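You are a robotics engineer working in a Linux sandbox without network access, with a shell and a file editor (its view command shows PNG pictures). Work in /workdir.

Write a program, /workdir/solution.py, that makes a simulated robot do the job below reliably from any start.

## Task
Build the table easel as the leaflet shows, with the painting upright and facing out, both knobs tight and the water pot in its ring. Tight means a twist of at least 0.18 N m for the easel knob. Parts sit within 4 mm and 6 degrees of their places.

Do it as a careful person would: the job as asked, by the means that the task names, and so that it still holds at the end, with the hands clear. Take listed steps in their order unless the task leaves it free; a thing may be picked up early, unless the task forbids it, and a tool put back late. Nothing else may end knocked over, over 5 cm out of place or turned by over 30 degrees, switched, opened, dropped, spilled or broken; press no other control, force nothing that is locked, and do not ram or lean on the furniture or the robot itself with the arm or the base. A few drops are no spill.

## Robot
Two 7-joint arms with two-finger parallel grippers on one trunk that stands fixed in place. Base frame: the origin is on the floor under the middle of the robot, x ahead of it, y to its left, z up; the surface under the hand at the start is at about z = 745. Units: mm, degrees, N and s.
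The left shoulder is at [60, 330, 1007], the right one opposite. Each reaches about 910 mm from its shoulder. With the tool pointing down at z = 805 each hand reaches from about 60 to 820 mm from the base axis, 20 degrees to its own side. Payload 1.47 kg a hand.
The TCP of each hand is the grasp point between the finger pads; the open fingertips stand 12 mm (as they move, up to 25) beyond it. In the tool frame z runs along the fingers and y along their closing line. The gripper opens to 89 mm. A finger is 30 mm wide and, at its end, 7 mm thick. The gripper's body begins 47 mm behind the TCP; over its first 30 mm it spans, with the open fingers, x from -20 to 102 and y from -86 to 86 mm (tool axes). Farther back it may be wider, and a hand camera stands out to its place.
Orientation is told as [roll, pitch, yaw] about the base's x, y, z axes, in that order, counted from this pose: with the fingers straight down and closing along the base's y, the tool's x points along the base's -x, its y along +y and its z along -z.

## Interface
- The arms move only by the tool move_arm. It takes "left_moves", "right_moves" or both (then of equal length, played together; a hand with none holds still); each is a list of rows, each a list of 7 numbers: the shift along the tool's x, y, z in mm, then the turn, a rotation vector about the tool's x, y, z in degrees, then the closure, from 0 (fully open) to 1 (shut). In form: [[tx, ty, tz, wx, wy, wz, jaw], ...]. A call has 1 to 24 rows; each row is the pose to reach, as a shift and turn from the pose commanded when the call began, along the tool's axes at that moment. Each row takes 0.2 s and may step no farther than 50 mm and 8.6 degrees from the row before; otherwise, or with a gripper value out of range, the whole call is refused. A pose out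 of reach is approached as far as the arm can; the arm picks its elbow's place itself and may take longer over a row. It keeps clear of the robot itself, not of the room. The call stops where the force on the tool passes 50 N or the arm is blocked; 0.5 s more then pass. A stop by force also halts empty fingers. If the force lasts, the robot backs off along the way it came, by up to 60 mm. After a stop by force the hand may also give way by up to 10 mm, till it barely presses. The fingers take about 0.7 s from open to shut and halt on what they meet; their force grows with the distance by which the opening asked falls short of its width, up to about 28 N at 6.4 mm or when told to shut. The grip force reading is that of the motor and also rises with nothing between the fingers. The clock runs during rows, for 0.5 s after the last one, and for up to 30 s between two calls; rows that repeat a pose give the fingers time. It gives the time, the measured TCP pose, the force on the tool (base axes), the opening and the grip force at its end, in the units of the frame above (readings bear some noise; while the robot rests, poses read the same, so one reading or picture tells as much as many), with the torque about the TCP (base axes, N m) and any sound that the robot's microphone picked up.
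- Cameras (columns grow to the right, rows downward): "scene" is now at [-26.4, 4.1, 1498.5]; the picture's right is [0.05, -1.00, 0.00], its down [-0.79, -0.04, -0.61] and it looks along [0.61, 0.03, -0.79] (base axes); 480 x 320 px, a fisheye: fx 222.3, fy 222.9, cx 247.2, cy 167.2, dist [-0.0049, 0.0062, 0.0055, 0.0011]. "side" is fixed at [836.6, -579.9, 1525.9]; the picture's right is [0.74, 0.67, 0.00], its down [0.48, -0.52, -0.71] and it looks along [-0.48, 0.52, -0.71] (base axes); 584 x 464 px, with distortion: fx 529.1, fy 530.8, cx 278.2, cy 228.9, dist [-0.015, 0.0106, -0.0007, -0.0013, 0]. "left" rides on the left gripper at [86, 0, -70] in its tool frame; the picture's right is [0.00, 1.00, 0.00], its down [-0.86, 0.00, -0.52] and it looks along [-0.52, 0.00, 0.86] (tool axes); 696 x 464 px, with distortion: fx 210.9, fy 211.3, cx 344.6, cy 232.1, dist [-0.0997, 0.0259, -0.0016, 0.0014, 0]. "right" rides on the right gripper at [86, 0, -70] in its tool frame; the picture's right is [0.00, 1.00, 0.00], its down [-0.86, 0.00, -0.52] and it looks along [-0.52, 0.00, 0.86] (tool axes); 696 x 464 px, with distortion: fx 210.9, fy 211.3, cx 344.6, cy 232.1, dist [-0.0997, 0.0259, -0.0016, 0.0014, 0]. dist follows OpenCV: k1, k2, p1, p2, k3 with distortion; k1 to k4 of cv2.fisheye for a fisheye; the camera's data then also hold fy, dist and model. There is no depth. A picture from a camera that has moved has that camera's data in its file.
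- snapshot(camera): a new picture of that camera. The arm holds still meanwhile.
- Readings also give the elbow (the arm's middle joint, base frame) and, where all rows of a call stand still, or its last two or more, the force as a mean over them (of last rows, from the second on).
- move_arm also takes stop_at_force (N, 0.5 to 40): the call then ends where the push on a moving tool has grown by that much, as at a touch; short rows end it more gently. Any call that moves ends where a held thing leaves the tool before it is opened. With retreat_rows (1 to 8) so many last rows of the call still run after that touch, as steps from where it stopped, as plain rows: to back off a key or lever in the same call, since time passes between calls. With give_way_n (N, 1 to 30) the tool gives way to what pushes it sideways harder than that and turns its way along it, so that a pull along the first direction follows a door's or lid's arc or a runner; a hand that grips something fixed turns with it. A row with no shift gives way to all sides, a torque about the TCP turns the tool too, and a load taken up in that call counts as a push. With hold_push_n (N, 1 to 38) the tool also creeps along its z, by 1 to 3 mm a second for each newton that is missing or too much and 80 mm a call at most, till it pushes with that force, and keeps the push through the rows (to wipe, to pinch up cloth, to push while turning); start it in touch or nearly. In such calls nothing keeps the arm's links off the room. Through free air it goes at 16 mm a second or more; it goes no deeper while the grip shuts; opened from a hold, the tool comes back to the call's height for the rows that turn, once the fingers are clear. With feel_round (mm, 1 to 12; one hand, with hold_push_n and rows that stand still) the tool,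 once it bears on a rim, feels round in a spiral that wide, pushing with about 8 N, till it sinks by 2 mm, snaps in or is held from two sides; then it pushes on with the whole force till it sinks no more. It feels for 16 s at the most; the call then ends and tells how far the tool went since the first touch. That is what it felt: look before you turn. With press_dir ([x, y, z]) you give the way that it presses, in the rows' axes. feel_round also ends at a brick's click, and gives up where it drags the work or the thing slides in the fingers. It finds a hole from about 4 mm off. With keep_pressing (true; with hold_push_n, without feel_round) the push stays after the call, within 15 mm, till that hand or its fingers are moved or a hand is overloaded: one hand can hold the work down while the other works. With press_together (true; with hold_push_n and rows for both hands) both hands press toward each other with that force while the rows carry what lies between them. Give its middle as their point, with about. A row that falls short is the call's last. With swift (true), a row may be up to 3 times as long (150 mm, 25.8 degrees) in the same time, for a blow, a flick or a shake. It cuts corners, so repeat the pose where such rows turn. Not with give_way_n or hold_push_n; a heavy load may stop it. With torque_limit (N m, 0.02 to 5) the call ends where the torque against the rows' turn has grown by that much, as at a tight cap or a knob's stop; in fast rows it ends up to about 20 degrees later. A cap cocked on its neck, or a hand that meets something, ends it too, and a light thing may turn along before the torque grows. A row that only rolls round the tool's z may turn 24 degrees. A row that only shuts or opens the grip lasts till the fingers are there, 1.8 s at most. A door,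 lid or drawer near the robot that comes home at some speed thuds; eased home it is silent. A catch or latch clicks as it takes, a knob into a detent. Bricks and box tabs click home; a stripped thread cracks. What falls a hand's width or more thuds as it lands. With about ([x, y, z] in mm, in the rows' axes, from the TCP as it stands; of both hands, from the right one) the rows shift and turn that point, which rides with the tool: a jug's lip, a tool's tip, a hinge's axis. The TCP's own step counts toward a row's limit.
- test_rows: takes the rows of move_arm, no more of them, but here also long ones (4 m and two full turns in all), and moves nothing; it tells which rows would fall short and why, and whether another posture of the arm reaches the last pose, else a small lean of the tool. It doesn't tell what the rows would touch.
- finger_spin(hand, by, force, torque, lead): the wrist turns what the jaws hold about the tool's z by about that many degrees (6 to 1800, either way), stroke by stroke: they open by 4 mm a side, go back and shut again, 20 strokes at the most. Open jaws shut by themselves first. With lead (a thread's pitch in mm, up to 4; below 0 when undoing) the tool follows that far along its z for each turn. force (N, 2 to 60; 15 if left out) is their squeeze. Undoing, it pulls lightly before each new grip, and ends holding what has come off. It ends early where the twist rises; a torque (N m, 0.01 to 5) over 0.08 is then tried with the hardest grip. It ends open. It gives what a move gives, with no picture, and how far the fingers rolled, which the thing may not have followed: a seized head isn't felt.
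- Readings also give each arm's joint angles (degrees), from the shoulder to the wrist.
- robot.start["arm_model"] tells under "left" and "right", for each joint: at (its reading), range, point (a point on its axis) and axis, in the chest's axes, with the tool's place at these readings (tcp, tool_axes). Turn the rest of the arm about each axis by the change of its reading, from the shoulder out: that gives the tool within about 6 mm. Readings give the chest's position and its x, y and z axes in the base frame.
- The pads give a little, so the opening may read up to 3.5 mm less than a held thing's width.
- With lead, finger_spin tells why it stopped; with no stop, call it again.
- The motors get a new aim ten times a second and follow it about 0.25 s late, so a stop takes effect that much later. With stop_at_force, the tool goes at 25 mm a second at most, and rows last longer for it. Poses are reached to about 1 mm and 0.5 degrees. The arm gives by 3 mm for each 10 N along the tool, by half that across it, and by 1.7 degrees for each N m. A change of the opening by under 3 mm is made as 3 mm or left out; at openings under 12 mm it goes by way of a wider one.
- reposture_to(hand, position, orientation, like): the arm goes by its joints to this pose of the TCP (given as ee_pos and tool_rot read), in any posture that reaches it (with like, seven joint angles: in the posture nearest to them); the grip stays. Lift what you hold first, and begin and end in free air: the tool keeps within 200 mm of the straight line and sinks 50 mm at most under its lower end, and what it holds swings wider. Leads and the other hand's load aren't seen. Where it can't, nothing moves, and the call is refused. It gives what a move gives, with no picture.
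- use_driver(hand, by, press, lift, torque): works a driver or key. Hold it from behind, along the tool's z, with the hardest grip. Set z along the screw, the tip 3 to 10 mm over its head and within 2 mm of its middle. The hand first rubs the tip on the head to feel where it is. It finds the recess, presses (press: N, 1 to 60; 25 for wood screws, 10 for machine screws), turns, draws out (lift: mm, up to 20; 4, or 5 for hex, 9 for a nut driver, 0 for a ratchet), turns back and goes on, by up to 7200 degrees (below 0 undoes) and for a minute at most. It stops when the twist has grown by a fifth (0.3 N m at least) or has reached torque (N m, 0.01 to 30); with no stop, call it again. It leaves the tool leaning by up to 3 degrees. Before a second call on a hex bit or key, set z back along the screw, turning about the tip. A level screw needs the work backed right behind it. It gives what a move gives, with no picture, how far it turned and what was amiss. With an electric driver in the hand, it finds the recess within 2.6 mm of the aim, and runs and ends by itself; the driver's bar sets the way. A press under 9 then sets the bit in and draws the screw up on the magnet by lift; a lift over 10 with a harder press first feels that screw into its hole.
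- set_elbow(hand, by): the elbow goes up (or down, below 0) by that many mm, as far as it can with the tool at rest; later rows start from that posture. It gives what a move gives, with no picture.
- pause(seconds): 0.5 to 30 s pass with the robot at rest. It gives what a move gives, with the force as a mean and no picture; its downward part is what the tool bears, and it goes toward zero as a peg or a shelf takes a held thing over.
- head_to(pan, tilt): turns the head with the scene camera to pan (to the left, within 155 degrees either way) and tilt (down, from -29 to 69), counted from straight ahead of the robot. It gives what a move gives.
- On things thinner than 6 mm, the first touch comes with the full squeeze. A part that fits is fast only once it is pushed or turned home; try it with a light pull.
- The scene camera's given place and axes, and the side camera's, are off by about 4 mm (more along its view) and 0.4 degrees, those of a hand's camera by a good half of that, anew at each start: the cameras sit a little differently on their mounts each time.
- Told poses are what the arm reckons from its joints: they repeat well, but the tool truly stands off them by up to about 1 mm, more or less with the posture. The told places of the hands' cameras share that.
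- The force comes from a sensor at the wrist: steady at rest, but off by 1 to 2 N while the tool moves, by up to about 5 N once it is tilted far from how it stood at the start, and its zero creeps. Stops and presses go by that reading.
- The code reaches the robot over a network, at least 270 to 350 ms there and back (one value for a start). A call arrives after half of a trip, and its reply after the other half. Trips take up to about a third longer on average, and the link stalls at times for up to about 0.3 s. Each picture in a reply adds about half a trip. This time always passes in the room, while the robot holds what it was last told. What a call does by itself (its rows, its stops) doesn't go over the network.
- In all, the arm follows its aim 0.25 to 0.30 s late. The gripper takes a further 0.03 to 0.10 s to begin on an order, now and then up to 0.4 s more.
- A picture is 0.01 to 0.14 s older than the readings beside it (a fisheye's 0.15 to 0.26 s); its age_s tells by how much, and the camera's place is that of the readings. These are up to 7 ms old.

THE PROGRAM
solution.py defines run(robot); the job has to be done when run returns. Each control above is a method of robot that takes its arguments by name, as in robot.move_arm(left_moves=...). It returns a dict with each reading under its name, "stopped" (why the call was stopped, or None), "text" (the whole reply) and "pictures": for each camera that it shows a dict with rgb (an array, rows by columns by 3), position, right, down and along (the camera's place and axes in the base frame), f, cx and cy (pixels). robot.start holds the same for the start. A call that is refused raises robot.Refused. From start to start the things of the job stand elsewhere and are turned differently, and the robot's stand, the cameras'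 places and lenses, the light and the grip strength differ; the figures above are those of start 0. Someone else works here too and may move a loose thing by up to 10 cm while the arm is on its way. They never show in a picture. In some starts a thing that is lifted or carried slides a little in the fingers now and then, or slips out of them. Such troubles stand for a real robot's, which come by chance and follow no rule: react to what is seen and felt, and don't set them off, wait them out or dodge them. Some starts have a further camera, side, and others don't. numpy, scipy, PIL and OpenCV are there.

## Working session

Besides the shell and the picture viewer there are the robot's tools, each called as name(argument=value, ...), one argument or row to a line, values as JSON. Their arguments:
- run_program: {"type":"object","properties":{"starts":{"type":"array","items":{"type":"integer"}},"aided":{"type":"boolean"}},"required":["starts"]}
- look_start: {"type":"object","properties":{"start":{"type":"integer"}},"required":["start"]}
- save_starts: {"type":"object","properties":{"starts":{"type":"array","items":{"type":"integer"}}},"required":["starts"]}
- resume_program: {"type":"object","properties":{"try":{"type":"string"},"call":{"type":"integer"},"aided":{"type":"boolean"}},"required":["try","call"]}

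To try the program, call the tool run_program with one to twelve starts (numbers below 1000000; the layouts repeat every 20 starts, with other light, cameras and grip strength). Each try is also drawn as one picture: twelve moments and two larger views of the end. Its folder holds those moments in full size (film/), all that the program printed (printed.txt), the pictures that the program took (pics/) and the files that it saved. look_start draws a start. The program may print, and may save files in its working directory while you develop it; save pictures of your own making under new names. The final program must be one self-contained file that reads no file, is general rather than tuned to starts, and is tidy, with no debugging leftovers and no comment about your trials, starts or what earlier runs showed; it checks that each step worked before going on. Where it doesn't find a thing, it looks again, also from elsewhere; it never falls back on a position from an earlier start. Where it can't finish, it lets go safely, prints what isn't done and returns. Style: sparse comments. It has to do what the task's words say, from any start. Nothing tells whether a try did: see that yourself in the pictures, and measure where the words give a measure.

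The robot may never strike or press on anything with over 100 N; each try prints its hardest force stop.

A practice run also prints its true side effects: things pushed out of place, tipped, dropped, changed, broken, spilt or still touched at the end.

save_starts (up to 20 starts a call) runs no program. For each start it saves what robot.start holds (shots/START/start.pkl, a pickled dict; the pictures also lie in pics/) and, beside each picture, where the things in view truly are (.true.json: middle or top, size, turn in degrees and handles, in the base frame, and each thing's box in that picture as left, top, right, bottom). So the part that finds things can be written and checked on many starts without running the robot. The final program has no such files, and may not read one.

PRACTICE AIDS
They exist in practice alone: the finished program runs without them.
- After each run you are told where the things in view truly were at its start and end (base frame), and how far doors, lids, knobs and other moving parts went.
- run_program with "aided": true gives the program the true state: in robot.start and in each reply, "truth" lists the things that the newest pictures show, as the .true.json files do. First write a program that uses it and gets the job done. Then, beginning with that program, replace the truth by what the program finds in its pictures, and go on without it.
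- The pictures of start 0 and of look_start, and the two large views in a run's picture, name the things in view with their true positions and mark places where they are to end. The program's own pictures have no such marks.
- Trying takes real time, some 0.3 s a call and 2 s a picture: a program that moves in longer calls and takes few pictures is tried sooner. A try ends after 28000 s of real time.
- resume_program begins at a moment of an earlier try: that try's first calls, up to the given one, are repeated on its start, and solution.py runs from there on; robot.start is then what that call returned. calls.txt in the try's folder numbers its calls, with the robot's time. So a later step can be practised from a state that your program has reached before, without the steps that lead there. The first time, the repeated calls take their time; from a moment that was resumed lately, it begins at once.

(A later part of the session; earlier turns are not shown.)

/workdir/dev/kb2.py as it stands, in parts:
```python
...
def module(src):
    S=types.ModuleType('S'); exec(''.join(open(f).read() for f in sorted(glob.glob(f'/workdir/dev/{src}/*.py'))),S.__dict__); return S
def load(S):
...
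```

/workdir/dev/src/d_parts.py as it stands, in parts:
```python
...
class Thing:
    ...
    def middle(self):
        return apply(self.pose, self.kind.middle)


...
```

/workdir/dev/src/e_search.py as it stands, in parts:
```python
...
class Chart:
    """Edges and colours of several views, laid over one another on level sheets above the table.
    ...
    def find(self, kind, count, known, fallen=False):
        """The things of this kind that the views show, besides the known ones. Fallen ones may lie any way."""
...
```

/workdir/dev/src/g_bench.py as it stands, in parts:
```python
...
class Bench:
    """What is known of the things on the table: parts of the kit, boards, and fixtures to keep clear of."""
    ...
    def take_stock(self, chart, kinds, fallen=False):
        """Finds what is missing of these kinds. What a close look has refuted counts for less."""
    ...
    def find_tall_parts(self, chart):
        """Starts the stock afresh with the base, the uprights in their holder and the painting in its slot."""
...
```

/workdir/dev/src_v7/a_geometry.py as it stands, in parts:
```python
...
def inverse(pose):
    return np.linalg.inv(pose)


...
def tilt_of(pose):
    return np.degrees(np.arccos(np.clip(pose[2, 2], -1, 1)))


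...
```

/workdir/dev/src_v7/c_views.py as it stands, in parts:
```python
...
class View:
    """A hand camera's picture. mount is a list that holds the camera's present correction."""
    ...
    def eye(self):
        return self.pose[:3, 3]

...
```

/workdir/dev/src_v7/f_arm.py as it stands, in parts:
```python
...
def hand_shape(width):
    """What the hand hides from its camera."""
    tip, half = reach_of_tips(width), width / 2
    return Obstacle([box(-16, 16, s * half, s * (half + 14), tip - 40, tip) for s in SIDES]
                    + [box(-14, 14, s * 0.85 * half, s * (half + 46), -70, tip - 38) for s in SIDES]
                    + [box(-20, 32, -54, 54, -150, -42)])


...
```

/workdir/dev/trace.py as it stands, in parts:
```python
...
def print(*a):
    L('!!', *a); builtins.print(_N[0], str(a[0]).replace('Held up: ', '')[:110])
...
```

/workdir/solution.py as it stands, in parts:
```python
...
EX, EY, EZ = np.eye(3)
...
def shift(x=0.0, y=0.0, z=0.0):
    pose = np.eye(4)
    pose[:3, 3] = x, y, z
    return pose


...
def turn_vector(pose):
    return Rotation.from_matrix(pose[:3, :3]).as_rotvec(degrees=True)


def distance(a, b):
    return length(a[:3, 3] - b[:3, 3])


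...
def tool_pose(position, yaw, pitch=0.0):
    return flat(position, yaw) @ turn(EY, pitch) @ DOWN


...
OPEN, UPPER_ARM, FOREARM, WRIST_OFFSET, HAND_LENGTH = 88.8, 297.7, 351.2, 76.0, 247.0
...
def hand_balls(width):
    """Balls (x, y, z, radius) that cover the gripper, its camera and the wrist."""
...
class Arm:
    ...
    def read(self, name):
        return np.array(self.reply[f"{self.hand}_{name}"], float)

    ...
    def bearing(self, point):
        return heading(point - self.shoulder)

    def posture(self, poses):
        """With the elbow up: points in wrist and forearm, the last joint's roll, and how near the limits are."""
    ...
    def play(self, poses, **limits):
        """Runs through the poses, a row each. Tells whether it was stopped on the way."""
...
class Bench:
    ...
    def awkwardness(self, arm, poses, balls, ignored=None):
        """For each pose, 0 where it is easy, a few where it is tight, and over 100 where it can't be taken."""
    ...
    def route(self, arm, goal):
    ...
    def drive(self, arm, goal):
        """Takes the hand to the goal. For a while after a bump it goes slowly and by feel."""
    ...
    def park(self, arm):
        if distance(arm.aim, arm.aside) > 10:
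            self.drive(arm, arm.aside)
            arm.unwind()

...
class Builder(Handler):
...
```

View /workdir/runs/051_start405/film.png

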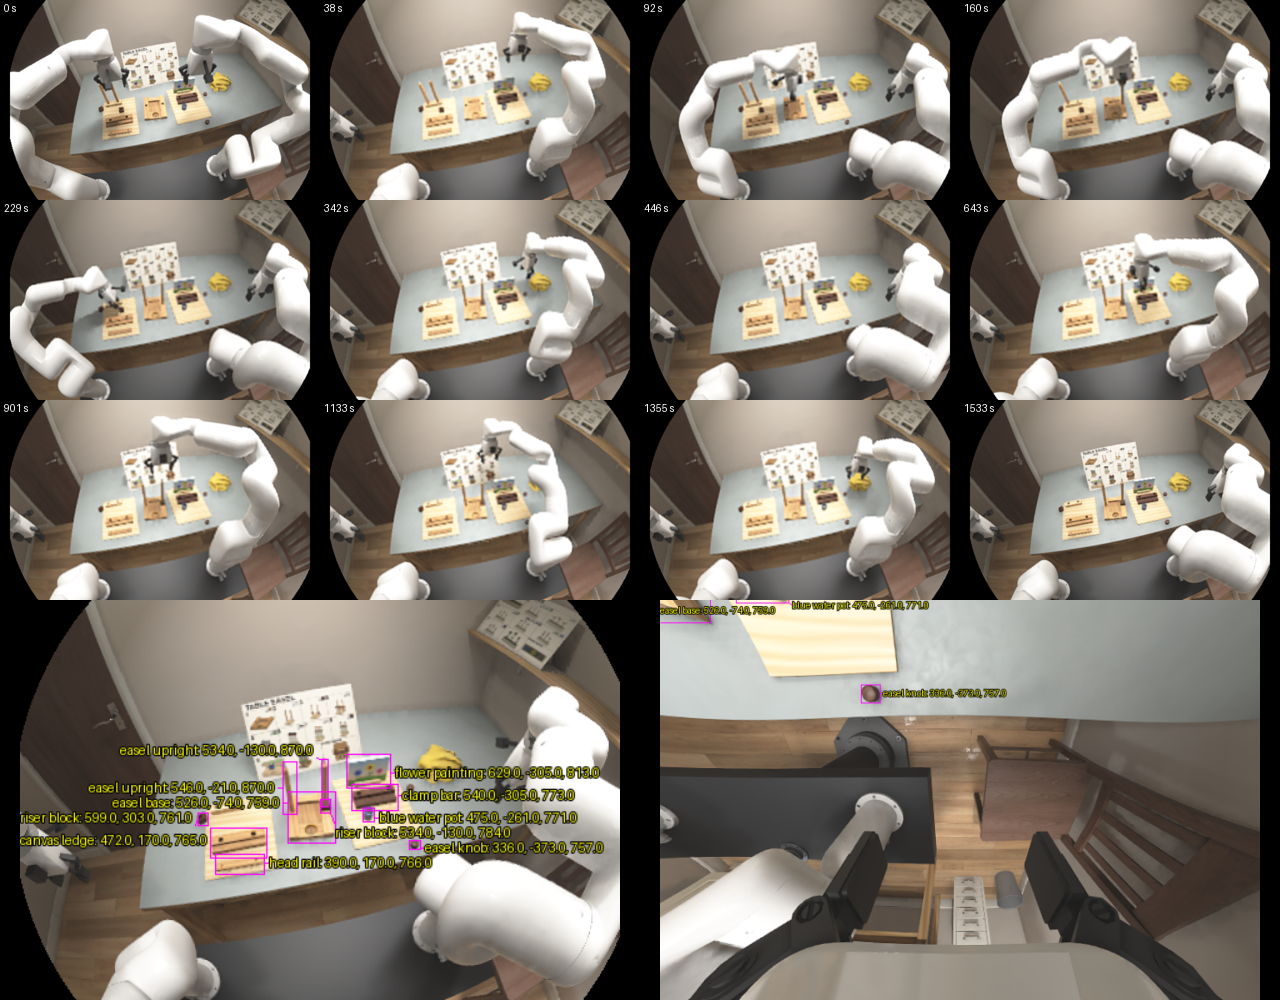

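```bash
cd /workdir; cat /tmp/z.py; cat dev/kb2.py | head -60; ls runs/051_start405/pics | head -40; python3 - <<'E'
import json,glob
for f in sorted(glob.glob('/workdir/runs/051_start405/pics/*.json'))[:110]:
    j=json.load(open(f)); print(f.split('/')[-1], [round(x) for x in j['position']])
E
```

```text
import sys,cv2,json,numpy as np
sys.path.insert(0,'/workdir')
import importlib.util
sp=importlib.util.spec_from_file_location('S','/workdir/dev/final_v7.py'); S=importlib.util.module_from_spec(sp); sp.loader.exec_module(S)
def view(d,n):
    p=json.load(open(f'{d}/pics/{n}.json')); p['rgb']=cv2.imread(f'{d}/pics/{n}.png')[...,::-1].copy(); return S.View(p,[np.eye(4)])
if __name__=='__main__':
    d=sys.argv[1]; ims=[]
    for a in sys.argv[2:]:
        if ',' in a: pt=np.array(list(map(float,a.split(',')))); continue
        v=view(d,a); u=v.project(pt[None])[0]; r=np.clip(30*211/np.linalg.norm(v.eye-pt),20,70)
        M=np.array([[120/r,0,120-u[0]*120/r],[0,120/r,120-u[1]*120/r]])
        im=cv2.warpAffine(v.rgb[...,::-1],M,(240,240),flags=cv2.INTER_CUBIC); im=(255*(im/255)**0.7).astype(np.uint8); cv2.putText(im,a,(3,14),0,0.5,(255,0,0),1); ims.append(im)
    while len(ims)%6: ims.append(ims[0]*0)
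    cv2.imwrite('/tmp/m.png',np.vstack([np.hstack(ims[i:i+6]) for i in range(0,len(ims),6)]))
import sys,glob,pickle,cv2,numpy as np,types,os
from multiprocessing import Pool
np.set_printoptions(suppress=True,precision=2,linewidth=200)
def module(src):
    S=types.ModuleType('S'); exec(''.join(open(f).read() for f in sorted(glob.glob(f'/workdir/dev/{src}/*.py'))),S.__dict__); return S
def load(S):
    cases=[]
    kinds={k.name:k for k in S.__dict__.values() if isinstance(k,S.Kind)}
    for f in sorted(glob.glob('/workdir/runs/*/knobs.pkl')):
        for c in pickle.load(open(f,'rb')):
            vs=[]
            for q in c['views']:
                p=q['pose']; v=S.View(dict(rgb=cv2.imdecode(q['rgb'],1),position=p[:3,3],right=p[:3,0],down=p[:3,1],along=p[:3,2],f=q['focal'][0],fy=q['focal'][1],cx=q['centre'][0],cy=q['centre'][1],dist=q['dist']),[np.eye(4)])
                v.blockers=[(S.Obstacle(h),p,m) for h,p,m in q['blockers']]; vs.append(v)
            cases.append(dict(name=f.split('/')[-2][4:],mid=np.array(c['truth']['centre']),tilt=c['truth']['tilt'],yaw=c['truth']['yaw'],views=vs,
                              others=[(kinds[k] if isinstance(k,str) else S.Obstacle(k),p) for k,p in c['others']]))
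    return cases
def crop(v,img,pt,n=160,R=26):
    r=R*211/np.linalg.norm(v.eye-pt); u=v.project(pt[None])[0]; M=np.array([[n/2/r,0,n/2-u[0]*n/2/r],[0,n/2/r,n/2-u[1]*n/2/r]])
    return cv2.warpAffine(np.ascontiguousarray(img),M,(n,n),flags=cv2.INTER_CUBIC),M
000_left.json
000_left.png
000_right.json
000_right.png
000_scene.json
000_scene.png
000_side.json
000_side.png
010_left.json
010_left.png
012_left.json
012_left.png
015_left.json
015_left.png
017_left.json
017_left.png
022_right.json
022_right.png
025_right.json
025_right.png
027_right.json
027_right.png
030_right.json
030_right.png
033_right.json
033_right.png
036_right.json
036_right.png
038_right.json
038_right.png
041_right.json
041_right.png
043_right.json
043_right.png
049_left.json
049_left.png
051_left.json
051_left.png
054_left.json
054_left.png
000_left.json [397, 115, 1122]
000_right.json [301, -254, 1159]
000_scene.json [-28, -18, 1499]
000_side.json [526, -368, 1793]
010_left.json [476, 330, 1116]
012_left.json [606, 372, 1115]
015_left.json [666, 61, 1116]
017_left.json [406, 112, 1116]
022_right.json [384, -339, 1114]
025_right.json [686, -350, 1113]
027_right.json [624, -129, 1114]
030_right.json [445, -70, 1113]
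033_right.json [643, -10, 958]
036_right.json [457, -27, 981]
038_right.json [530, -58, 996]
041_right.json [542, -77, 997]
043_right.json [528, -157, 982]
049_left.json [542, 10, 978]
051_left.json [540, -70, 995]
054_left.json [525, -86, 995]
056_left.json [445, -102, 980]
059_left.json [575, 88, 1109]
061_left.json [675, 117, 1108]
063_left.json [626, 117, 1113]
068_left.json [625, 104, 1050]
071_left.json [625, 103, 1130]
073_left.json [558, -187, 1084]
075_left.json [603, -136, 1092]
087_left.json [602, -137, 1123]
089_left.json [493, -125, 1123]
092_left.json [712, 192, 1108]
094_left.json [682, 292, 1108]
097_left.json [626, 155, 1095]
101_left.json [626, 156, 1030]
103_left.json [626, 155, 1110]
106_left.json [488, -60, 1074]
108_left.json [539, -106, 1074]
119_left.json [538, -105, 1104]
121_left.json [429, -94, 1104]
124_left.json [508, 64, 1000]
126_left.json [606, 94, 1002]
129_left.json [556, 98, 937]
133_left.json [555, 85, 874]
135_left.json [556, 85, 924]
139_left.json [557, -187, 1124]
141_left.json [569, -79, 1124]
143_left.json [602, -137, 1133]
150_left.json [602, -135, 1133]
152_left.json [492, -124, 1132]
156_right.json [646, -503, 993]
158_right.json [619, -399, 991]
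162_left.json [431, 375, 1116]
164_left.json [561, 416, 1116]
166_left.json [620, 106, 1116]
168_left.json [360, 156, 1116]
173_right.json [340, -385, 1113]
175_right.json [639, -396, 1114]
177_right.json [579, -174, 1115]
179_right.json [400, -115, 1115]
182_right.json [611, -359, 992]
184_right.json [509, -391, 991]
186_right.json [558, -301, 991]
190_left.json [520, 287, 1115]
192_left.json [652, 324, 1116]
194_left.json [711, 14, 1115]
196_left.json [451, 65, 1116]
200_right.json [431, -295, 1115]
203_right.json [731, -305, 1115]
205_right.json [670, -85, 1114]
207_right.json [490, -25, 1114]
210_right.json [788, -251, 1002]
212_right.json [799, -340, 1002]
214_right.json [778, -161, 1001]
218_left.json [477, 330, 1115]
220_left.json [606, 371, 1115]
222_left.json [667, 61, 1114]
224_left.json [407, 110, 1115]
228_right.json [385, -339, 1113]
231_right.json [685, -349, 1113]
233_right.json [625, -129, 1112]
235_right.json [445, -69, 1114]
237_right.json [808, -213, 1051]
239_right.json [775, -268, 1051]
241_right.json [788, -358, 1051]
246_left.json [430, 376, 1116]
248_left.json [560, 416, 1116]
250_left.json [621, 105, 1116]
252_left.json [362, 155, 1116]
256_right.json [340, -385, 1114]
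258_right.json [640, -395, 1114]
261_right.json [580, -174, 1115]
263_right.json [400, -115, 1115]
267_left.json [489, 163, 1027]
271_left.json [687, 217, 1028]
273_left.json [669, 318, 1028]
275_left.json [521, 286, 1116]
277_left.json [650, 326, 1117]
279_left.json [710, 16, 1116]
281_left.json [451, 66, 1116]
286_right.json [430, -296, 1114]
288_right.json [730, -304, 1114]
290_right.json [670, -85, 1114]
292_right.json [490, -25, 1114]
295_right.json [501, -307, 1038]
297_right.json [601, -275, 1039]
299_right.json [552, -365, 1039]
302_left.json [476, 329, 1114]
304_left.json [605, 370, 1117]
306_left.json [666, 62, 1115]
308_left.json [407, 109, 1116]
```

```bash
cd /workdir; cat dev/src/d_parts.py; cat dev/src/c_views.py
```

```text
# ---------------------------------------------------------------- the kit (origins on the underside, front is -y)

class Kind(Shape):
    """A shape with a name, the number of turns that leave it alike and the other ways in which it may lie.

    paint is its colour throughout, or pairs of a colour and of points just outside its surface.
    """

    def __init__(self, name, paint, fold, tipped, *solids, **details):
        super().__init__(*solids, **details)
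        self.name, self.paint, self.fold = name, paint, fold
        self.rests = [np.eye(4)] + [turn(axis, degrees) for axis, degrees in tipped]
        self.alike = [turn(EZ, 360 * i / fold) for i in range(fold)]
        self.cells = lattice(self.hull, 3 * self.spacing)

    def period(self, pose):
        """The turn about the vertical that leaves it alike, lying so."""
        return 360 / self.fold if abs(pose[2, 2]) > 0.7 else 360

    def painted(self, eye):
        if isinstance(self.paint, int):
            return [(self.paint, self.cells)]
        return [(colour, points[~self.hides(points, eye)]) for colour, points in self.paint]


class Obstacle(Shape):
    """Boxes to keep clear of."""

    def __init__(self, boxes):
        self.hull = self.opaque = np.array(boxes)
        self.bounds, self.cylinders = np.array([self.hull[:, 0].min(0), self.hull[:, 1].max(0)]), ()


class Thing:
    """Something on the table. Once it is built in, seat is its pose on the base."""

    def __init__(self, kind, pose, merit=0.0, fallen=False):
        self.kind, self.pose, self.merit, self.fallen = kind, pose, merit, fallen
        self.seat, self.tries, self.failed_grasps = None, 0, []

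    @property
    def middle(self):
        return apply(self.pose, self.kind.middle)


def assembly(parts):
    """The base with these parts on their seats, as one kind."""
    pieces = [(BASE, BASE.boxes)] + [(part.kind, part.kind.boxes + part.seat[:3, 3]) for part in parts]
    paint = [(kind.paint, lattice([box(a[0], b[0], a[1], b[1], b[2], b[2] + 0.4) for a, b in boxes], 12))
             for kind, boxes in pieces if isinstance(kind.paint, int)]
    return Kind("easel", paint, 1, [], np.concatenate([boxes for _, boxes in pieces]), spacing=4)


def circle(radius, z, count=8):
    return np.array([apply(turn(EZ, 360 * i / count), [radius, 0, z]) for i in range(count)])


def stripe(y, z):
    return np.linspace([-60, y, z], [60, y, z], 9)


TABLE, SPAN, SOCKET_Y, RING_Y = 745.0, 55.0, 14.0, -61.0
SIDES, ROUND, SMALL = (-1, 1), 24, 40
HOLES = [square(s * SPAN, 0, 16.5) for s in SIDES]
FLOWERS = [(WHITE, stripe(0, 119.1)), (GREEN, stripe(-7.4, 21)), (BLUE, stripe(-7.4, 111)),
           (YELLOW, circle(11, -7.4)[:, [0, 2, 1]] + 82 * EZ)]
ROLLED = [(EX, 90), (EX, -90), (EX, 180)]

BASE = Kind("base", OAK, 1, [],
            [piece for s in SIDES for piece in pierced(box(s * 39, s * 71, -89, 89, 0, 28),
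                                                       square(s * SPAN, SOCKET_Y, 15.6, 6))]
            + [box(-39, 39, -89, 89, 0, 6), box(-39, 39, 54, 84, 0, 22), box(-39, 39, -86, -36, 0, 18)],
            rims=[(0, RING_Y, 18, 18.5, 1)], spacing=4)
UPRIGHT = Kind("upright",
               [(OAK, np.concatenate([circle(7.7, z, 4) for z in (80, 120, 160, 200, 208)] + [circle(4.3, 218.2)])),
                (STEEL, np.concatenate([circle(3.1, z, 6) for z in (221, 227, 233)]))], 4,
               [(EY, 90), (EY, 82), (EY, 98)],
               [square(0, 0, 15, 0, 210), square(0, 0, 10, 217.9, 218)], [(0, 0, 2.9, 218, 237)],
               fillers=[square(0, 0, 12.5, 210, 214), square(0, 0, 10, 214, 218)])
STUD = Shape([square(0, 0, 15, 203, 210)], [(0, 0, 2.9, 218, 236.8)], fillers=UPRIGHT.opaque, spacing=1.5)
HOLDER, IN_RACK = Obstacle([box(-56, 56, -17.5, 17.5, 0, 25)]), 35 * np.outer(SIDES, EX)
RACK = Kind("pair of uprights",
            [(colour, np.concatenate(points + IN_RACK[:, None])) for colour, points in UPRIGHT.paint], 2, [],
            np.concatenate(UPRIGHT.boxes + IN_RACK[:, None, None]), [(x, 0, 2.9, 218, 237) for x, _, _ in IN_RACK],
            fillers=[*HOLDER.hull, *np.concatenate(UPRIGHT.opaque + IN_RACK[:, None, None])])
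RISER = Kind("riser", WALNUT, 4, [(EY, 90)], pierced(square(0, 0, 32, 0, 22), square(0, 0, 16.5)), spacing=2)
LEDGE = Kind("ledge", OAK, 1, ROLLED, pierced(box(-90, 90, -13, 18, 0, 24), *HOLES)
             + [box(-90, 90, -38, -13, 0, 12), box(-90, 90, -38, -31, 0, 20)])
PAINTING = Kind("painting", FLOWERS, 1, [(EX, -90)], [box(-74, 74, -7.3, 7.3, 0, 119)], spacing=4)
CLAMP = Kind("clamp bar", WALNUT, 1, ROLLED, pierced(box(-75, 75, -13, 13, 5, 35), *HOLES)
             + [box(-75, 75, -40, -13, 9, 18), box(-75, 75, -40, -35, 0, 18)])
RAIL = Kind("head rail", OAK, 2, [(EX, 90)], [box(-75, 75, -12, 12, 0, 10)],
            rims=[(s * SPAN, 0, 3.75, z, up) for s in SIDES for z, up in ((0, -1), (10, 1))])
KNOB = Kind("knob",
            [(WALNUT, np.r_[circle(14.2, 12), circle(8, 24), circle(12, 3.8)]), (YELLOW, circle(6.5, -0.2, 12))],
            ROUND, [(EY, 90), (EY, 180)], cylinders=[(0, 0, 9, 0, 4), (0, 0, 14, 4, 19)],
            rims=[(0, 0, 3.8, 0, -1)], dome=6, spacing=2)
BUSH = np.r_[circle(9.1, 3.5, 16), circle(9.1, -0.2, 16), circle(4, -0.2)]
HALO = np.array([point for point in lattice([square(0, 0, 36, 0, 0)], 1.5) if length(point) < 18])
POT = Kind("water pot", [(BLUE, np.r_[circle(17.2, 20, 10), circle(15.5, 35.7, 10), circle(8, -0.2, 10)])],
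           ROUND, [(EY, 90), (EY, 180)], cylinders=[(0, 0, 17, 0, 35.5)], rims=[(0, 0, 13.5, 35.5, 1)])
BOARD = Kind("board", PALE, 2, [], [box(-120, 120, -150, 150, 0, 8)], spacing=10)
LEAFLET = Obstacle([box(-228, 228, -5, 305, -200, 5)])
SLOT = Obstacle([box(-56, 56, s * 9, s * 17, 0, 18) for s in SIDES])


# ---------------------------------------------------------------- pictures and edge fitting

OAK, WALNUT, PALE, GREY, WHITE, BLUE, YELLOW, GREEN, STEEL = range(9)


def ramp(values, start, end):
    return np.clip((values - start) / (end - start), 0, 1)


class View:
    """A hand camera's picture. mount is a list that holds the camera's present correction."""

    def __init__(self, picture, mount):
        self.mount, self.rgb = mount, picture["rgb"]
        self.told = placed(np.eye(4), picture["position"])
        axes = np.column_stack([picture[name] for name in ("right", "down", "along")])
        self.told[:3, :3] = Rotation.from_matrix(axes).as_matrix()
        self.focal = np.array([picture["f"], picture.get("fy", picture["f"])])
        self.centre = np.array([picture["cx"], picture["cy"]])
        self.dist = np.array(picture.get("dist", np.zeros(5)), float)
        self.image = cv2.GaussianBlur(64 * self.rgb.astype(np.uint16), (0, 0), 0.6)
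        self.blockers = []

    @property
    def pose(self):
        return self.told @ self.mount[0]

    @property
    def eye(self):
        return self.pose[:3, 3]

    def project(self, points):
        local = apply(inverse(self.pose), points)
        depth = np.maximum(local[..., 2], 1e-3)
        x, y = local[..., 0] / depth, local[..., 1] / depth
        k1, k2, p1, p2, k3 = self.dist
        r2 = np.minimum(x * x + y * y, 25)
        scale = 1 + r2 * (k1 + r2 * (k2 + r2 * k3))
        bent = [x * scale + 2 * p1 * x * y + p2 * (r2 + 2 * x * x), y * scale + p1 * (r2 + 2 * y * y) + 2 * p2 * x * y]
        return np.clip(self.centre + self.focal * np.stack(bent, -1), -9000, 9000)

    def rays(self, pixels):
        bent = (np.reshape(pixels, (-1, 1, 2)) - self.centre) / self.focal
        straight = cv2.undistortPointsIter(bent, np.eye(3), self.dist, None, None, (cv2.TERM_CRITERIA_COUNT, 20, 0))
        return unit(np.c_[straight[:, 0], np.ones(len(bent))]) @ self.pose[:3, :3].T

    def sample(self, pixels):
        grid = np.asarray(pixels, np.float32).reshape(len(pixels), -1, 2)
        values = cv2.remap(self.image, grid, None, cv2.INTER_CUBIC, borderMode=cv2.BORDER_REPLICATE)
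        return values.reshape(*pixels.shape[:-1], 3) / np.float32(64)

    def shows(self, points, others=()):
        pixels = self.project(points)
        shown = ((pixels > 4) & (pixels < np.array(self.rgb.shape[1::-1]) - 5)).all(-1)
        for shape, pose, margin in self.blockers + [(shape, pose, 1.0) for shape, pose in others]:
            back = inverse(pose)
            shown[shown] = ~shape.hides(apply(back, points[shown]), apply(back, self.eye), margin)
        return shown

    def tones(self):
        """The logarithm of the colours, counted from the table's grey."""
        pixels = self.image[:len(self.image) // 2:4, ::4].reshape(-1, 3) / 64
        brightness, saturation = pixels.mean(1), np.ptp(pixels, axis=1) / (pixels.max(1) + 1)
        bright = brightness >= 0.5 * np.percentile(brightness, 90)
        saturation[pixels.max(1) > 250] += 0.2
        grey = np.median(pixels[bright & (saturation <= np.percentile(saturation[bright], 30))], axis=0)
        return np.log((self.image / np.float32(64) + 3) / np.float32(grey + 3)).astype(np.float16)

    def colours(self):
        """How well each pixel matches each of the colours from OAK to STEEL, from 0 to 255."""
        red, green, blue = cv2.split(self.tones.astype(np.float32))
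        light, warm, sunny = (red + green + blue) / 3, red - green, green - blue
        plain = ramp(np.abs(warm), 0.12, 0.06) * ramp(np.abs(sunny), 0.14, 0.07)
        return cv2.merge([cv2.convertScaleAbs(match, alpha=255) for match in (
            ramp(warm, 0.1, 0.2) * ramp(sunny, 0.12, 0.22) * ramp(sunny, 0.65, 0.5),
            ramp(warm, 0.06, 0.14) * ramp(light, -0.05, -0.3) * ramp(warm - sunny, -0.06, 0.03),
            ramp(sunny, 0.04, 0.12) * ramp(light, -0.25, 0) * ramp(warm, 0.22, 0.16) * ramp(sunny, 0.5, 0.35),
            plain * ramp(light, -0.7, -0.4),
            plain * ramp(light, 0, 0.2),
            ramp(blue - red, 0.05, 0.25),
            ramp(sunny, 0.4, 0.6) * ramp(warm, -0.08, -0.02),
            ramp(warm, 0.03, -0.05) * ramp(sunny, 0.15, 0.3),
            ramp(np.abs(warm), 0.16, 0.08) * ramp(np.abs(sunny), 0.22, 0.1) * ramp(light, 0.1, -0.25))])

    def match(self, colour, points):
        """How well the picture matches the colour at those of the points that it shows."""
        columns, rows = np.round(self.project(points[self.shows(points)])).astype(int).T
        return self.colours[rows, columns, colour] / 255


def step_between(a, b):
    """How much two colours differ, with tint counted strongly, and how bright they are."""
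    change, level = b - a, np.maximum(a + b, 0) / 2 + 12
    tint = change - level * (change.sum(-1) / level.sum(-1))[..., None]
    return np.sqrt((change ** 2).mean(-1) + 6 * (tint ** 2).mean(-1)), level.mean(-1) + 20


class Edges:
    """Where a view shows edges near the outline of a shape at a pose."""

    def __init__(self, view, shape, pose, reach, others=(), keep=None):
        points, tangents = shape.outline(apply(inverse(pose), view.eye))
        shown = view.shows(apply(pose, points), others)
        points, tangents = points[shown], tangents[shown]
        pixels = view.project(apply(pose, points))
        along = view.project(apply(pose, points + tangents)) - pixels
        normals = unit(along)[:, ::-1] * [1, -1]
        stretch = np.maximum(0.6 * shape.spacing * length(along), 1.0)
        pairs = KDTree(pixels).query_pairs(2 * reach + 5, output_type="ndarray")
        i, j = np.r_[pairs, pairs[:, ::-1]].T
        apart = ((pixels[j] - pixels[i]) * normals[i]).sum(1)
        beside = ((np.abs(((pixels[j] - pixels[i]) * unit(along)[i]).sum(1)) < stretch[j])
                  & (np.abs((normals[i] * normals[j]).sum(1)) > 0.8)
                  & (length(np.cross(points[j] - points[i], tangents[i])) > 1.4))
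        above, below = room = np.full((2, len(points)), 99.0)
        np.minimum.at(room, ((apart[beside] < 0).astype(int), i[beside]), np.abs(apart[beside]))
        chosen = (np.maximum(above, below) > 2.5) & (True if keep is None else keep(points))
        self.view, self.points, self.normals = view, points[chosen], normals[chosen]
        self.weights = (np.clip(shape.spacing * length(along) / 3, 0, 1)
                        * np.clip(np.minimum(above, below) / 3.5, 0.4, 1) ** 3)[chosen]
        self.found, self.offsets, self.strength = pixels[chosen], np.zeros(chosen.sum()), np.zeros(chosen.sum())
        if chosen.any():
            self.search(reach, above[chosen], below[chosen])

    def search(self, reach, above, below):
        steps = np.arange(-np.ceil(reach) - 1.5, np.ceil(reach) + 1.6, 0.5)
        sideways = self.normals[:, ::-1] * [1, -1]
        grid = (self.found[:, None, None] + steps[:, None, None] * self.normals[:, None, None]
                + np.array([-1.3, 0, 1.3])[:, None] * sideways[:, None, None])
        colours = self.view.sample(grid)
        profile = colours.mean(2)
        slope, level = step_between(profile[:, :-2], profile[:, 2:])
        slant = np.sqrt(((colours[:, 2:-2, 2] - colours[:, 2:-2, 0]) ** 2).mean(2)) / 2.6
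        before, here, after, steps = slope[:, :-2], slope[:, 1:-1], slope[:, 2:], steps[2:-2]
        contrast = np.maximum(here - slant - 0.7, 0) / level[:, 1:-1]
        strength = contrast ** 2 / (contrast ** 2 + 0.04 ** 2) * ((here >= before) & (here > after))
        own = (steps < np.maximum(0.6 * above, 1.5)[:, None]) & (-steps < np.maximum(0.6 * below, 1.5)[:, None])
        merit = strength * contrast ** 0.3 * np.exp(-(steps / reach) ** 2) * np.where(own, 1, 0.4)
        best = np.arange(len(merit)), merit.argmax(1)
        bend = np.minimum(before[best] - 2 * here[best] + after[best], -1e-6)
        self.offsets = steps[best[1]] + np.clip(0.25 * (before[best] - after[best]) / bend, -0.3, 0.3)
        self.strength = strength[best]
        self.found = self.found + self.offsets[:, None] * self.normals

    def misses(self, pose):
        """How far each found edge lies from its place (pixels), and how that changes with a shift of its point."""
        world = apply(pose, self.points)
        pixels = self.view.project(world)
        gradient = ((self.view.project(world[:, None] + 0.1 * np.eye(3)) - pixels[:, None]) * self.normals[:, None])
        return ((self.found - pixels) * self.normals).sum(1), world, gradient.sum(2) * 10


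def leverage(pose, points, gradient):
    """Gradients by a shift of the points, turned into gradients by a twist of the pose."""
    rotation = pose[:3, :3]
    return np.c_[gradient @ rotation, np.cross(points - pose[:3, 3], gradient) @ rotation]


def slack(mm, degrees):
    return np.r_[np.broadcast_to(mm, 3), np.radians(np.broadcast_to(degrees, 3))]


def fit(shape, pose, views, freedom=slack(20, 20), reaches=(6, 4, 2.5, 1.5), others=(), keep=None):
    """Moves the pose, as far as its freedom lets it, till the outline lies on edges in the views."""
    prior = pose
    for reach in reaches:
        found = [Edges(view, shape, pose, reach, others, keep) for view in views]
        for _ in range(3):
            normal, pull = np.diag(freedom ** -2.0), -untwist(inverse(prior) @ pose) / freedom ** 2
            for edges in found:
                miss, world, gradient = edges.misses(pose)
                rows = leverage(pose, world, gradient)
                weights = edges.weights * edges.strength / (1 + (miss / (0.4 * reach)) ** 2) ** 2
                normal, pull = normal + rows.T @ (weights[:, None] * rows), pull + rows.T @ (weights * miss)
            pose = pose @ twist(np.linalg.solve(normal, pull))
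    return pose


def sweep(shape, poses, views, others=(), keep=None):
    """That one of many poses, all near the first, which lays the outline on the clearest edges."""
    poses, scores = np.asarray(poses), np.zeros(len(poses))
    for edges in (Edges(view, shape, poses[0], 1, others, keep) for view in views):
        if len(edges.points):
            pixels = edges.view.project(edges.points @ poses[:, :3, :3].mT + poses[:, None, :3, 3])
            slope, level = step_between(*(edges.view.sample(pixels + side * edges.normals) for side in (-1, 1)))
            scores += (slope / (slope + 0.15 * level)) @ edges.weights
    return poses[scores.argmax()]


def agreement(shape, pose, views, others=(), keep=None):
    """The share of the outline that the views bear out, and how much of it they show."""
    found = [Edges(view, shape, pose, 2, others, keep) for view in views]
    hits = sum((edges.weights * edges.strength * np.exp(-(edges.offsets / 1.2) ** 2)).sum() for edges in found)
    shown = sum(edges.weights.sum() for edges in found)
    return hits / (shown + 1.5), shown
```

```bash
cd /workdir; python3 /tmp/z.py runs/051_start405 599,303,761 010_left 012_left 015_left 017_left 162_left 164_left 166_left 190_left 192_left 218_left 220_left 267_left 271_left 273_left 092_left 094_left 124_left 126_left; python3 - <<'E'
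import json,glob
for f in sorted(glob.glob('/workdir/runs/051_start405/pics/*.json'))[110:]:
    j=json.load(open(f)); 
    if j['position'][2]<1100: print(f.split('/')[-1], [round(x) for x in j['position']], end='; ')
E
```

```text
322_right.json [424, -529, 995]; 326_right.json [634, -512, 996]; 328_right.json [627, -408, 996]; 350_right.json [611, -359, 996]; 352_right.json [510, -390, 996]; 354_right.json [560, -301, 995]; 377_left.json [757, 472, 1024]; 379_left.json [727, 572, 1025]; 381_left.json [687, 522, 1025]; 403_left.json [638, 374, 1019]; 405_left.json [544, 328, 1020]; 407_left.json [578, 425, 1020]; 428_right.json [609, -440, 996]; 430_right.json [581, -340, 996]; 432_right.json [670, -391, 996]; 455_right.json [274, -570, 1042]; 457_right.json [364, -522, 1042]; 459_right.json [333, -620, 1042]; 482_right.json [808, -212, 1047]; 484_right.json [776, -266, 1046]; 486_right.json [789, -357, 1048]; 508_right.json [641, -505, 987]; 510_right.json [618, -403, 988]; 512_right.json [704, -460, 987]; 534_right.json [603, -309, 1013]; 536_right.json [503, -338, 1012]; 538_right.json [555, -249, 1011]; 561_right.json [637, -513, 993]; 563_right.json [627, -409, 992]; 565_right.json [705, -477, 993]; 586_right.json [610, -359, 995]; 589_right.json [510, -392, 995]; 591_right.json [557, -300, 995]; 613_right.json [782, -91, 1034]; 615_right.json [811, -175, 1034]; 617_right.json [753, -5, 1035]; 
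```

View /tmp/m.png

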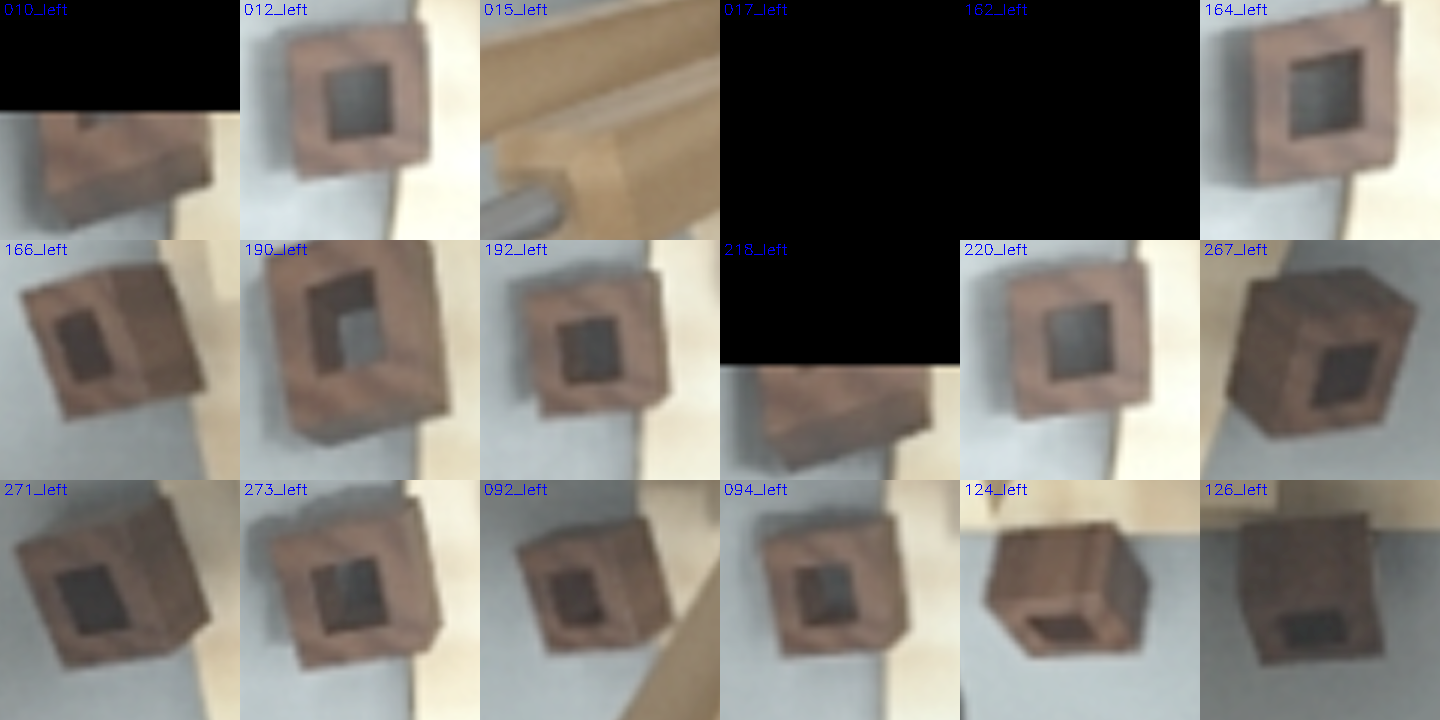

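```bash
cd /workdir; cat > /tmp/s405.py <<'E'
import sys,json,cv2,numpy as np,time
sys.path.insert(0,'/workdir/dev')
from kb2 import module
S=module(sys.argv[1] if len(sys.argv)>1 else 'src')
d='/workdir/runs/051_start405'
def view(n):
    p=json.load(open(f'{d}/pics/{n}.json')); p['rgb']=cv2.imread(f'{d}/pics/{n}.png')[...,::-1].copy(); v=S.View(p,[np.eye(4)])
    # tool pose from the camera pose
    cam=np.eye(4); cam[:3,:3]=S.Rotation.from_matrix(np.array([[0,1,0],[-0.857,0,-0.515],[-0.515,0,0.857]]).T).as_matrix(); cam[:3,3]=[86,0,-70]
    v.blockers.append((S.hand_shape(88.7),v.told@S.inverse(cam),2.5)); return v
views=[view(n) for n in '010_left 012_left 015_left 017_left 022_right 025_right 027_right 030_right'.split()]
b=S.Bench.__new__(S.Bench); b.parts=[]; b.refuted=[]
chart=S.Chart(views,*S.AREA)
b.find_tall_parts(chart); b.take_stock(chart,S.KIT)
for p in b.parts: print(getattr(p.kind,'name','obst'),p.middle.round(),round(S.tilt_of(p.pose)),round(p.merit,2))
print('risers');
for t in chart.find(S.RISER,5,[p for p in b.parts if p.kind not in (S.RISER,S.KNOB)]): print(t.middle.round(),round(S.tilt_of(t.pose)),round(t.merit,2))
print('knobs');
for t in chart.find(S.KNOB,5,[p for p in b.parts if p.kind not in (S.RISER,S.KNOB)]): print(t.middle.round(),round(S.tilt_of(t.pose)),round(t.merit,2))
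views2=[view(n) for n in '162_left 164_left 166_left 168_left 173_right 175_right 177_right 179_right'.split()]
chart=S.Chart(views2,*S.AREA)
print('risers 2');
for t in chart.find(S.RISER,3,[p for p in b.parts if p.kind not in (S.RISER,S.KNOB)],True): print(t.middle.round(),round(S.tilt_of(t.pose)),round(t.merit,2))
E
python3 /tmp/s405.py
```

```text
base [530. -72. 762.] 0 0.59
upright [629. 172. 872.] 0 0.52
upright [628. 242. 872.] 0 0.52Traceback (most recent call last):
  File "/tmp/s405.py", line 15, in <module>
    for p in b.parts: print(getattr(p.kind,'name','obst'),p.middle.round(),round(S.tilt_of(p.pose)),round(p.merit,2))
                                                          ^^^^^^^^
  File "<string>", line 529, in middle
AttributeError: 'Obstacle' object has no attribute 'middle'
```

```bash
cd /workdir; sed -i "s/^for p in b.parts: print(getattr(p.kind,'name','obst'),p.middle/for p in [p for p in b.parts if p.merit]: print(getattr(p.kind,'name','obst'),p.middle/" /tmp/s405.py; python3 /tmp/s405.py
```

```text
base [530. -72. 762.] 0 0.59
upright [629. 172. 872.] 0 0.52
upright [628. 242. 872.] 0 0.52
painting [ 632. -303.  816.] 1 0.37
ledge [476. 170. 765.] 0 0.66
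clamp bar [ 543. -304.  776.] 0 0.74
head rail [394. 171. 768.] 1 0.65
water pot [ 478. -259.  774.] 1 0.52
riser [559. 151. 767.] 0 0.76
riser [603. 305. 766.] 7 0.5
knob [ 339. -371.  760.] 2 0.8
knob [ 564. -454.  760.] 4 0.77
risers
[559. 151. 767.] 0 0.76
[603. 305. 766.] 7 0.5
[ 565. -448.  757.] 89 0.29
[ 341. -367.  761.] 88 0.19
[ 774. -264.  777.] 92 0.17
knobs
[ 339. -371.  760.] 2 0.8
[ 564. -454.  760.] 4 0.77
[555. 151. 777.] 93 0.37
[606. 311. 761.] 2 0.31
[ 776. -262.  773.] 2 0.16
risers 2
[603. 302. 763.] 21 0.71
[ 538. -128.  787.] 0 0.45
[609. 285. 784.] 92 0.33
```

```bash
cd /workdir; cat dev/mk.sh; cat dev/src/*.py > solution.py; cat >> solution.py <<'E'


def run(robot):
    b = Builder(robot)
    arm = b.arms[1]
    b.park(b.arms[0]); b.park(arm)
    b.fixtures = []
    mid = np.array([221, -243, 757.])
    pose = tool_pose(mid + 165 * EZ, arm.bearing(mid) + 180)
    for off in ((0, 50), (-30, -50), (-70, 0), (-70, -30), (-70, 30), (0, 0)):
        goal = pose @ shift(*off)
        print(off, goal[:3, 3].round(), arm.posture(goal[None])[2].round(2), b.awkwardness(arm, [goal], hand_balls(OPEN)))
        try:
            arm.play(b.route(arm, goal))
        except Mishap as m:
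            print(m)
        print(arm.reply["stopped"], arm.pose[:3, 3].round(), arm.read("joint angles"), arm.read("elbow"))
        if distance(arm.pose, goal) > 3:
            print(arm.reply["text"][:700])
    import time
    for arm in b.arms[::-1]:
        for other in b.arms:
            b.park(other)
        home = tool_pose([400, arm.side * 330, 1000], 180)
        b.drive(arm, home)
        first = True
        for z in (780, 850, 922, 1000, 1060):
            for y in (80, 160, 240, 330, 420):
                line = []
                for x in (100, 130, 160, 190, 220, 250):
                    p = np.array([x, arm.side * y, z])
                    goal = tool_pose(p, 180 + np.clip(arm.bearing(p), -60, 60))
                    step = inverse(arm.aim) @ goal
                    r = robot.test_rows(**{arm.hand + "_moves": [[*step[:3, 3], *turn_vector(step), 0]]})
                    line.append((x, float(arm.posture(goal[None])[2].max().round(2)), r["text"][:160]))
                    if first:
                        print(r); first = False
                print(arm.hand, z, y)
                for l in line: print("   ", l)
        break
E
```

```text
#!/bin/bash
# mk.sh            -> final;   mk.sh 'STOP=3' -> with harness and extra line(s)
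cd /workdir/dev; if [ -n "$1" ]; then (cat src/*.py trace.py; echo "$1") > ../solution.py; else cat src/*.py > ../solution.py; fi; python3 -m py_compile ../solution.py
```

run_program(
  starts=[410],
  aided=true,
)

```text
start 410: the program ran to its end; ended at 80 s after 164 calls; force stops 0; side effects: none; picture: runs/052_start410/film.png
truly, at the start (base frame, mm): easel base middle [428.0, 86.0, 759.0], turned 119.0 degrees; easel upright middle [532.0, 406.0, 872.0], turned -94.0 degrees; riser block middle [465.0, 474.0, 760.0], turned 83.0 degrees; easel upright middle [527.0, 336.0, 872.0], turned -94.0 degrees; riser block middle [512.0, 283.0, 764.0], turned -7.0 degrees; canvas ledge middle [374.0, 347.0, 765.0], turned -94.0 degrees; flower painting middle [520.0, -160.0, 813.0], turned -90.0 degrees; clamp bar middle [431.0, -160.0, 773.0], turned -90.0 degrees; head rail middle [292.0, 353.0, 766.0], turned -94.0 degrees; blue water pot middle [355.0, -137.0, 771.0], turned 48.0 degrees; easel knob middle [377.0, -309.0, 757.0], turned 68.0 degrees; easel knob middle [221.0, -243.0, 757.0], turned -89.0 degrees; easel fittings board middle [410.0, -160.0, 758.0], turned -90.0 degrees; easel parts board middle [412.0, 344.0, 761.0], turned -94.0 degrees; easel leaflet middle [736.0, 160.0, 878.0], turned -86.0 degrees; yellow t-shirt middle [555.0, -486.0, 773.0], its own corners (two of the hem, then the upper outer ends) [[492.0, -468.0, 747.0], [521.0, -555.0, 747.0], [551.0, -582.0, 746.0], [511.0, -404.0, 746.0]], the middle of its top edge [655.0, -507.0, 747.0], 20% lying open
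truly, at the end (base frame, mm): easel base middle [428.0, 86.0, 759.0], turned 119.0 degrees; easel upright middle [532.0, 406.0, 872.0], turned -94.0 degrees; riser block middle [465.0, 474.0, 760.0], turned 83.0 degrees; easel upright middle [527.0, 336.0, 872.0], turned -94.0 degrees; riser block middle [512.0, 283.0, 764.0], turned -7.0 degrees; canvas ledge middle [374.0, 347.0, 765.0], turned -94.0 degrees; flower painting middle [520.0, -160.0, 813.0], turned -90.0 degrees; clamp bar middle [431.0, -160.0, 773.0], turned -90.0 degrees; head rail middle [292.0, 353.0, 766.0], turned -94.0 degrees; blue water pot middle [355.0, -137.0, 771.0], turned 48.0 degrees; easel knob middle [377.0, -309.0, 757.0], turned 68.0 degrees; easel knob middle [221.0, -243.0, 757.0], turned -89.0 degrees; easel fittings board middle [410.0, -160.0, 758.0], turned -90.0 degrees; yellow t-shirt middle [555.0, -486.0, 773.0], its own corners (two of the hem, then the upper outer ends) [[492.0, -468.0, 747.0], [521.0, -555.0, 747.0], [551.0, -582.0, 746.0], [511.0, -404.0, 746.0]], the middle of its top edge [655.0, -507.0, 747.0], 20% lying open; easel parts board middle [412.0, 344.0, 761.0], turned -94.0 degrees
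h')
    (250, 0.0, 'every row is in reach')
right 1000 240
    (100, 0.0, 'every row is in reach')
    (130, 0.0, 'every row is in reach')
    (160, 0.0, 'every row is in reach')
    (190, 0.0, 'every row is in reach')
    (220, 0.0, 'every row is in reach')
    (250, 0.0, 'every row is in reach')
right 1000 330
    (100, 1.0, "right hand would fall short: row 1 (row 1: the arm would meet the robot's body; short by 51.0 mm and 0.0 degrees; no clear posture reaches the last pose from he")
    (130, 1.0, "right hand would fall short: row 1 (row 1: the arm would meet the robot's body; short by 21.0 mm and 0.0 degrees; no clear posture reaches the last pose from he")
    (160, 0.0, 'every row is in reach')
    (190, 0.0, 'every row is in reach')
    (220, 0.0, 'every row is in reach')
    (250, 0.0, 'every row is in reach')
right 1000 420
    (100, 0.0, 'every row is in reach')
    (130, 0.0, 'every row is in reach')
    (160, 0.0, 'every row is in reach')
    (190, 0.0, 'every row is in reach')
    (220, 0.0, 'every row is in reach')
    (250, 0.0, 'every row is in reach')
right 1060 80
    (100, 0.0, 'every row is in reach')
    (130, 0.0, 'every row is in reach')
    (160, 0.0, 'every row is in reach')
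    (190, 0.0, 'every row is in reach')
    (220, 0.0, 'every row is in reach')
    (250, 0.0, 'every row is in reach')
right 1060 160
    (100, 0.0, 'every row is in reach')
    (130, 0.0, 'every row is in reach')
    (160, 0.0, 'every row is in reach')
    (190, 0.0, 'every row is in reach')
    (220, 0.0, 'every row is in reach')
    (250, 0.0, 'every row is in reach')
right 1060 240
    (100, 0.0, 'every row is in reach')
    (130, 0.0, 'every row is in reach')
    (160, 0.0, 'every row is in reach')
    (190, 0.0, 'every row is in reach')
    (220, 0.0, 'every row is in reach')
    (250, 0.0, 'every row is in reach')
right 1060 330
    (100, 1.0, "right hand would fall short: row 1 (row 1: the arm would meet the robot's body; short by 22.0 mm and 0.0 degrees; no clear posture reaches the last pose from he")
    (130, 1.0, 'every row is in reach')
    (160, 0.0, 'every row is in reach')
    (190, 0.0, 'every row is in reach')
    (220, 0.0, 'every row is in reach')
    (250, 0.0, 'every row is in reach')
right 1060 420
    (100, 0.0, 'every row is in reach')
    (130, 0.0, 'every row is in reach')
    (160, 0.0, 'every row is in reach')
    (190, 0.0, 'every row is in reach')
    (220, 0.0, 'every row is in reach')
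    (250, 0.0, 'every row is in reach')
```

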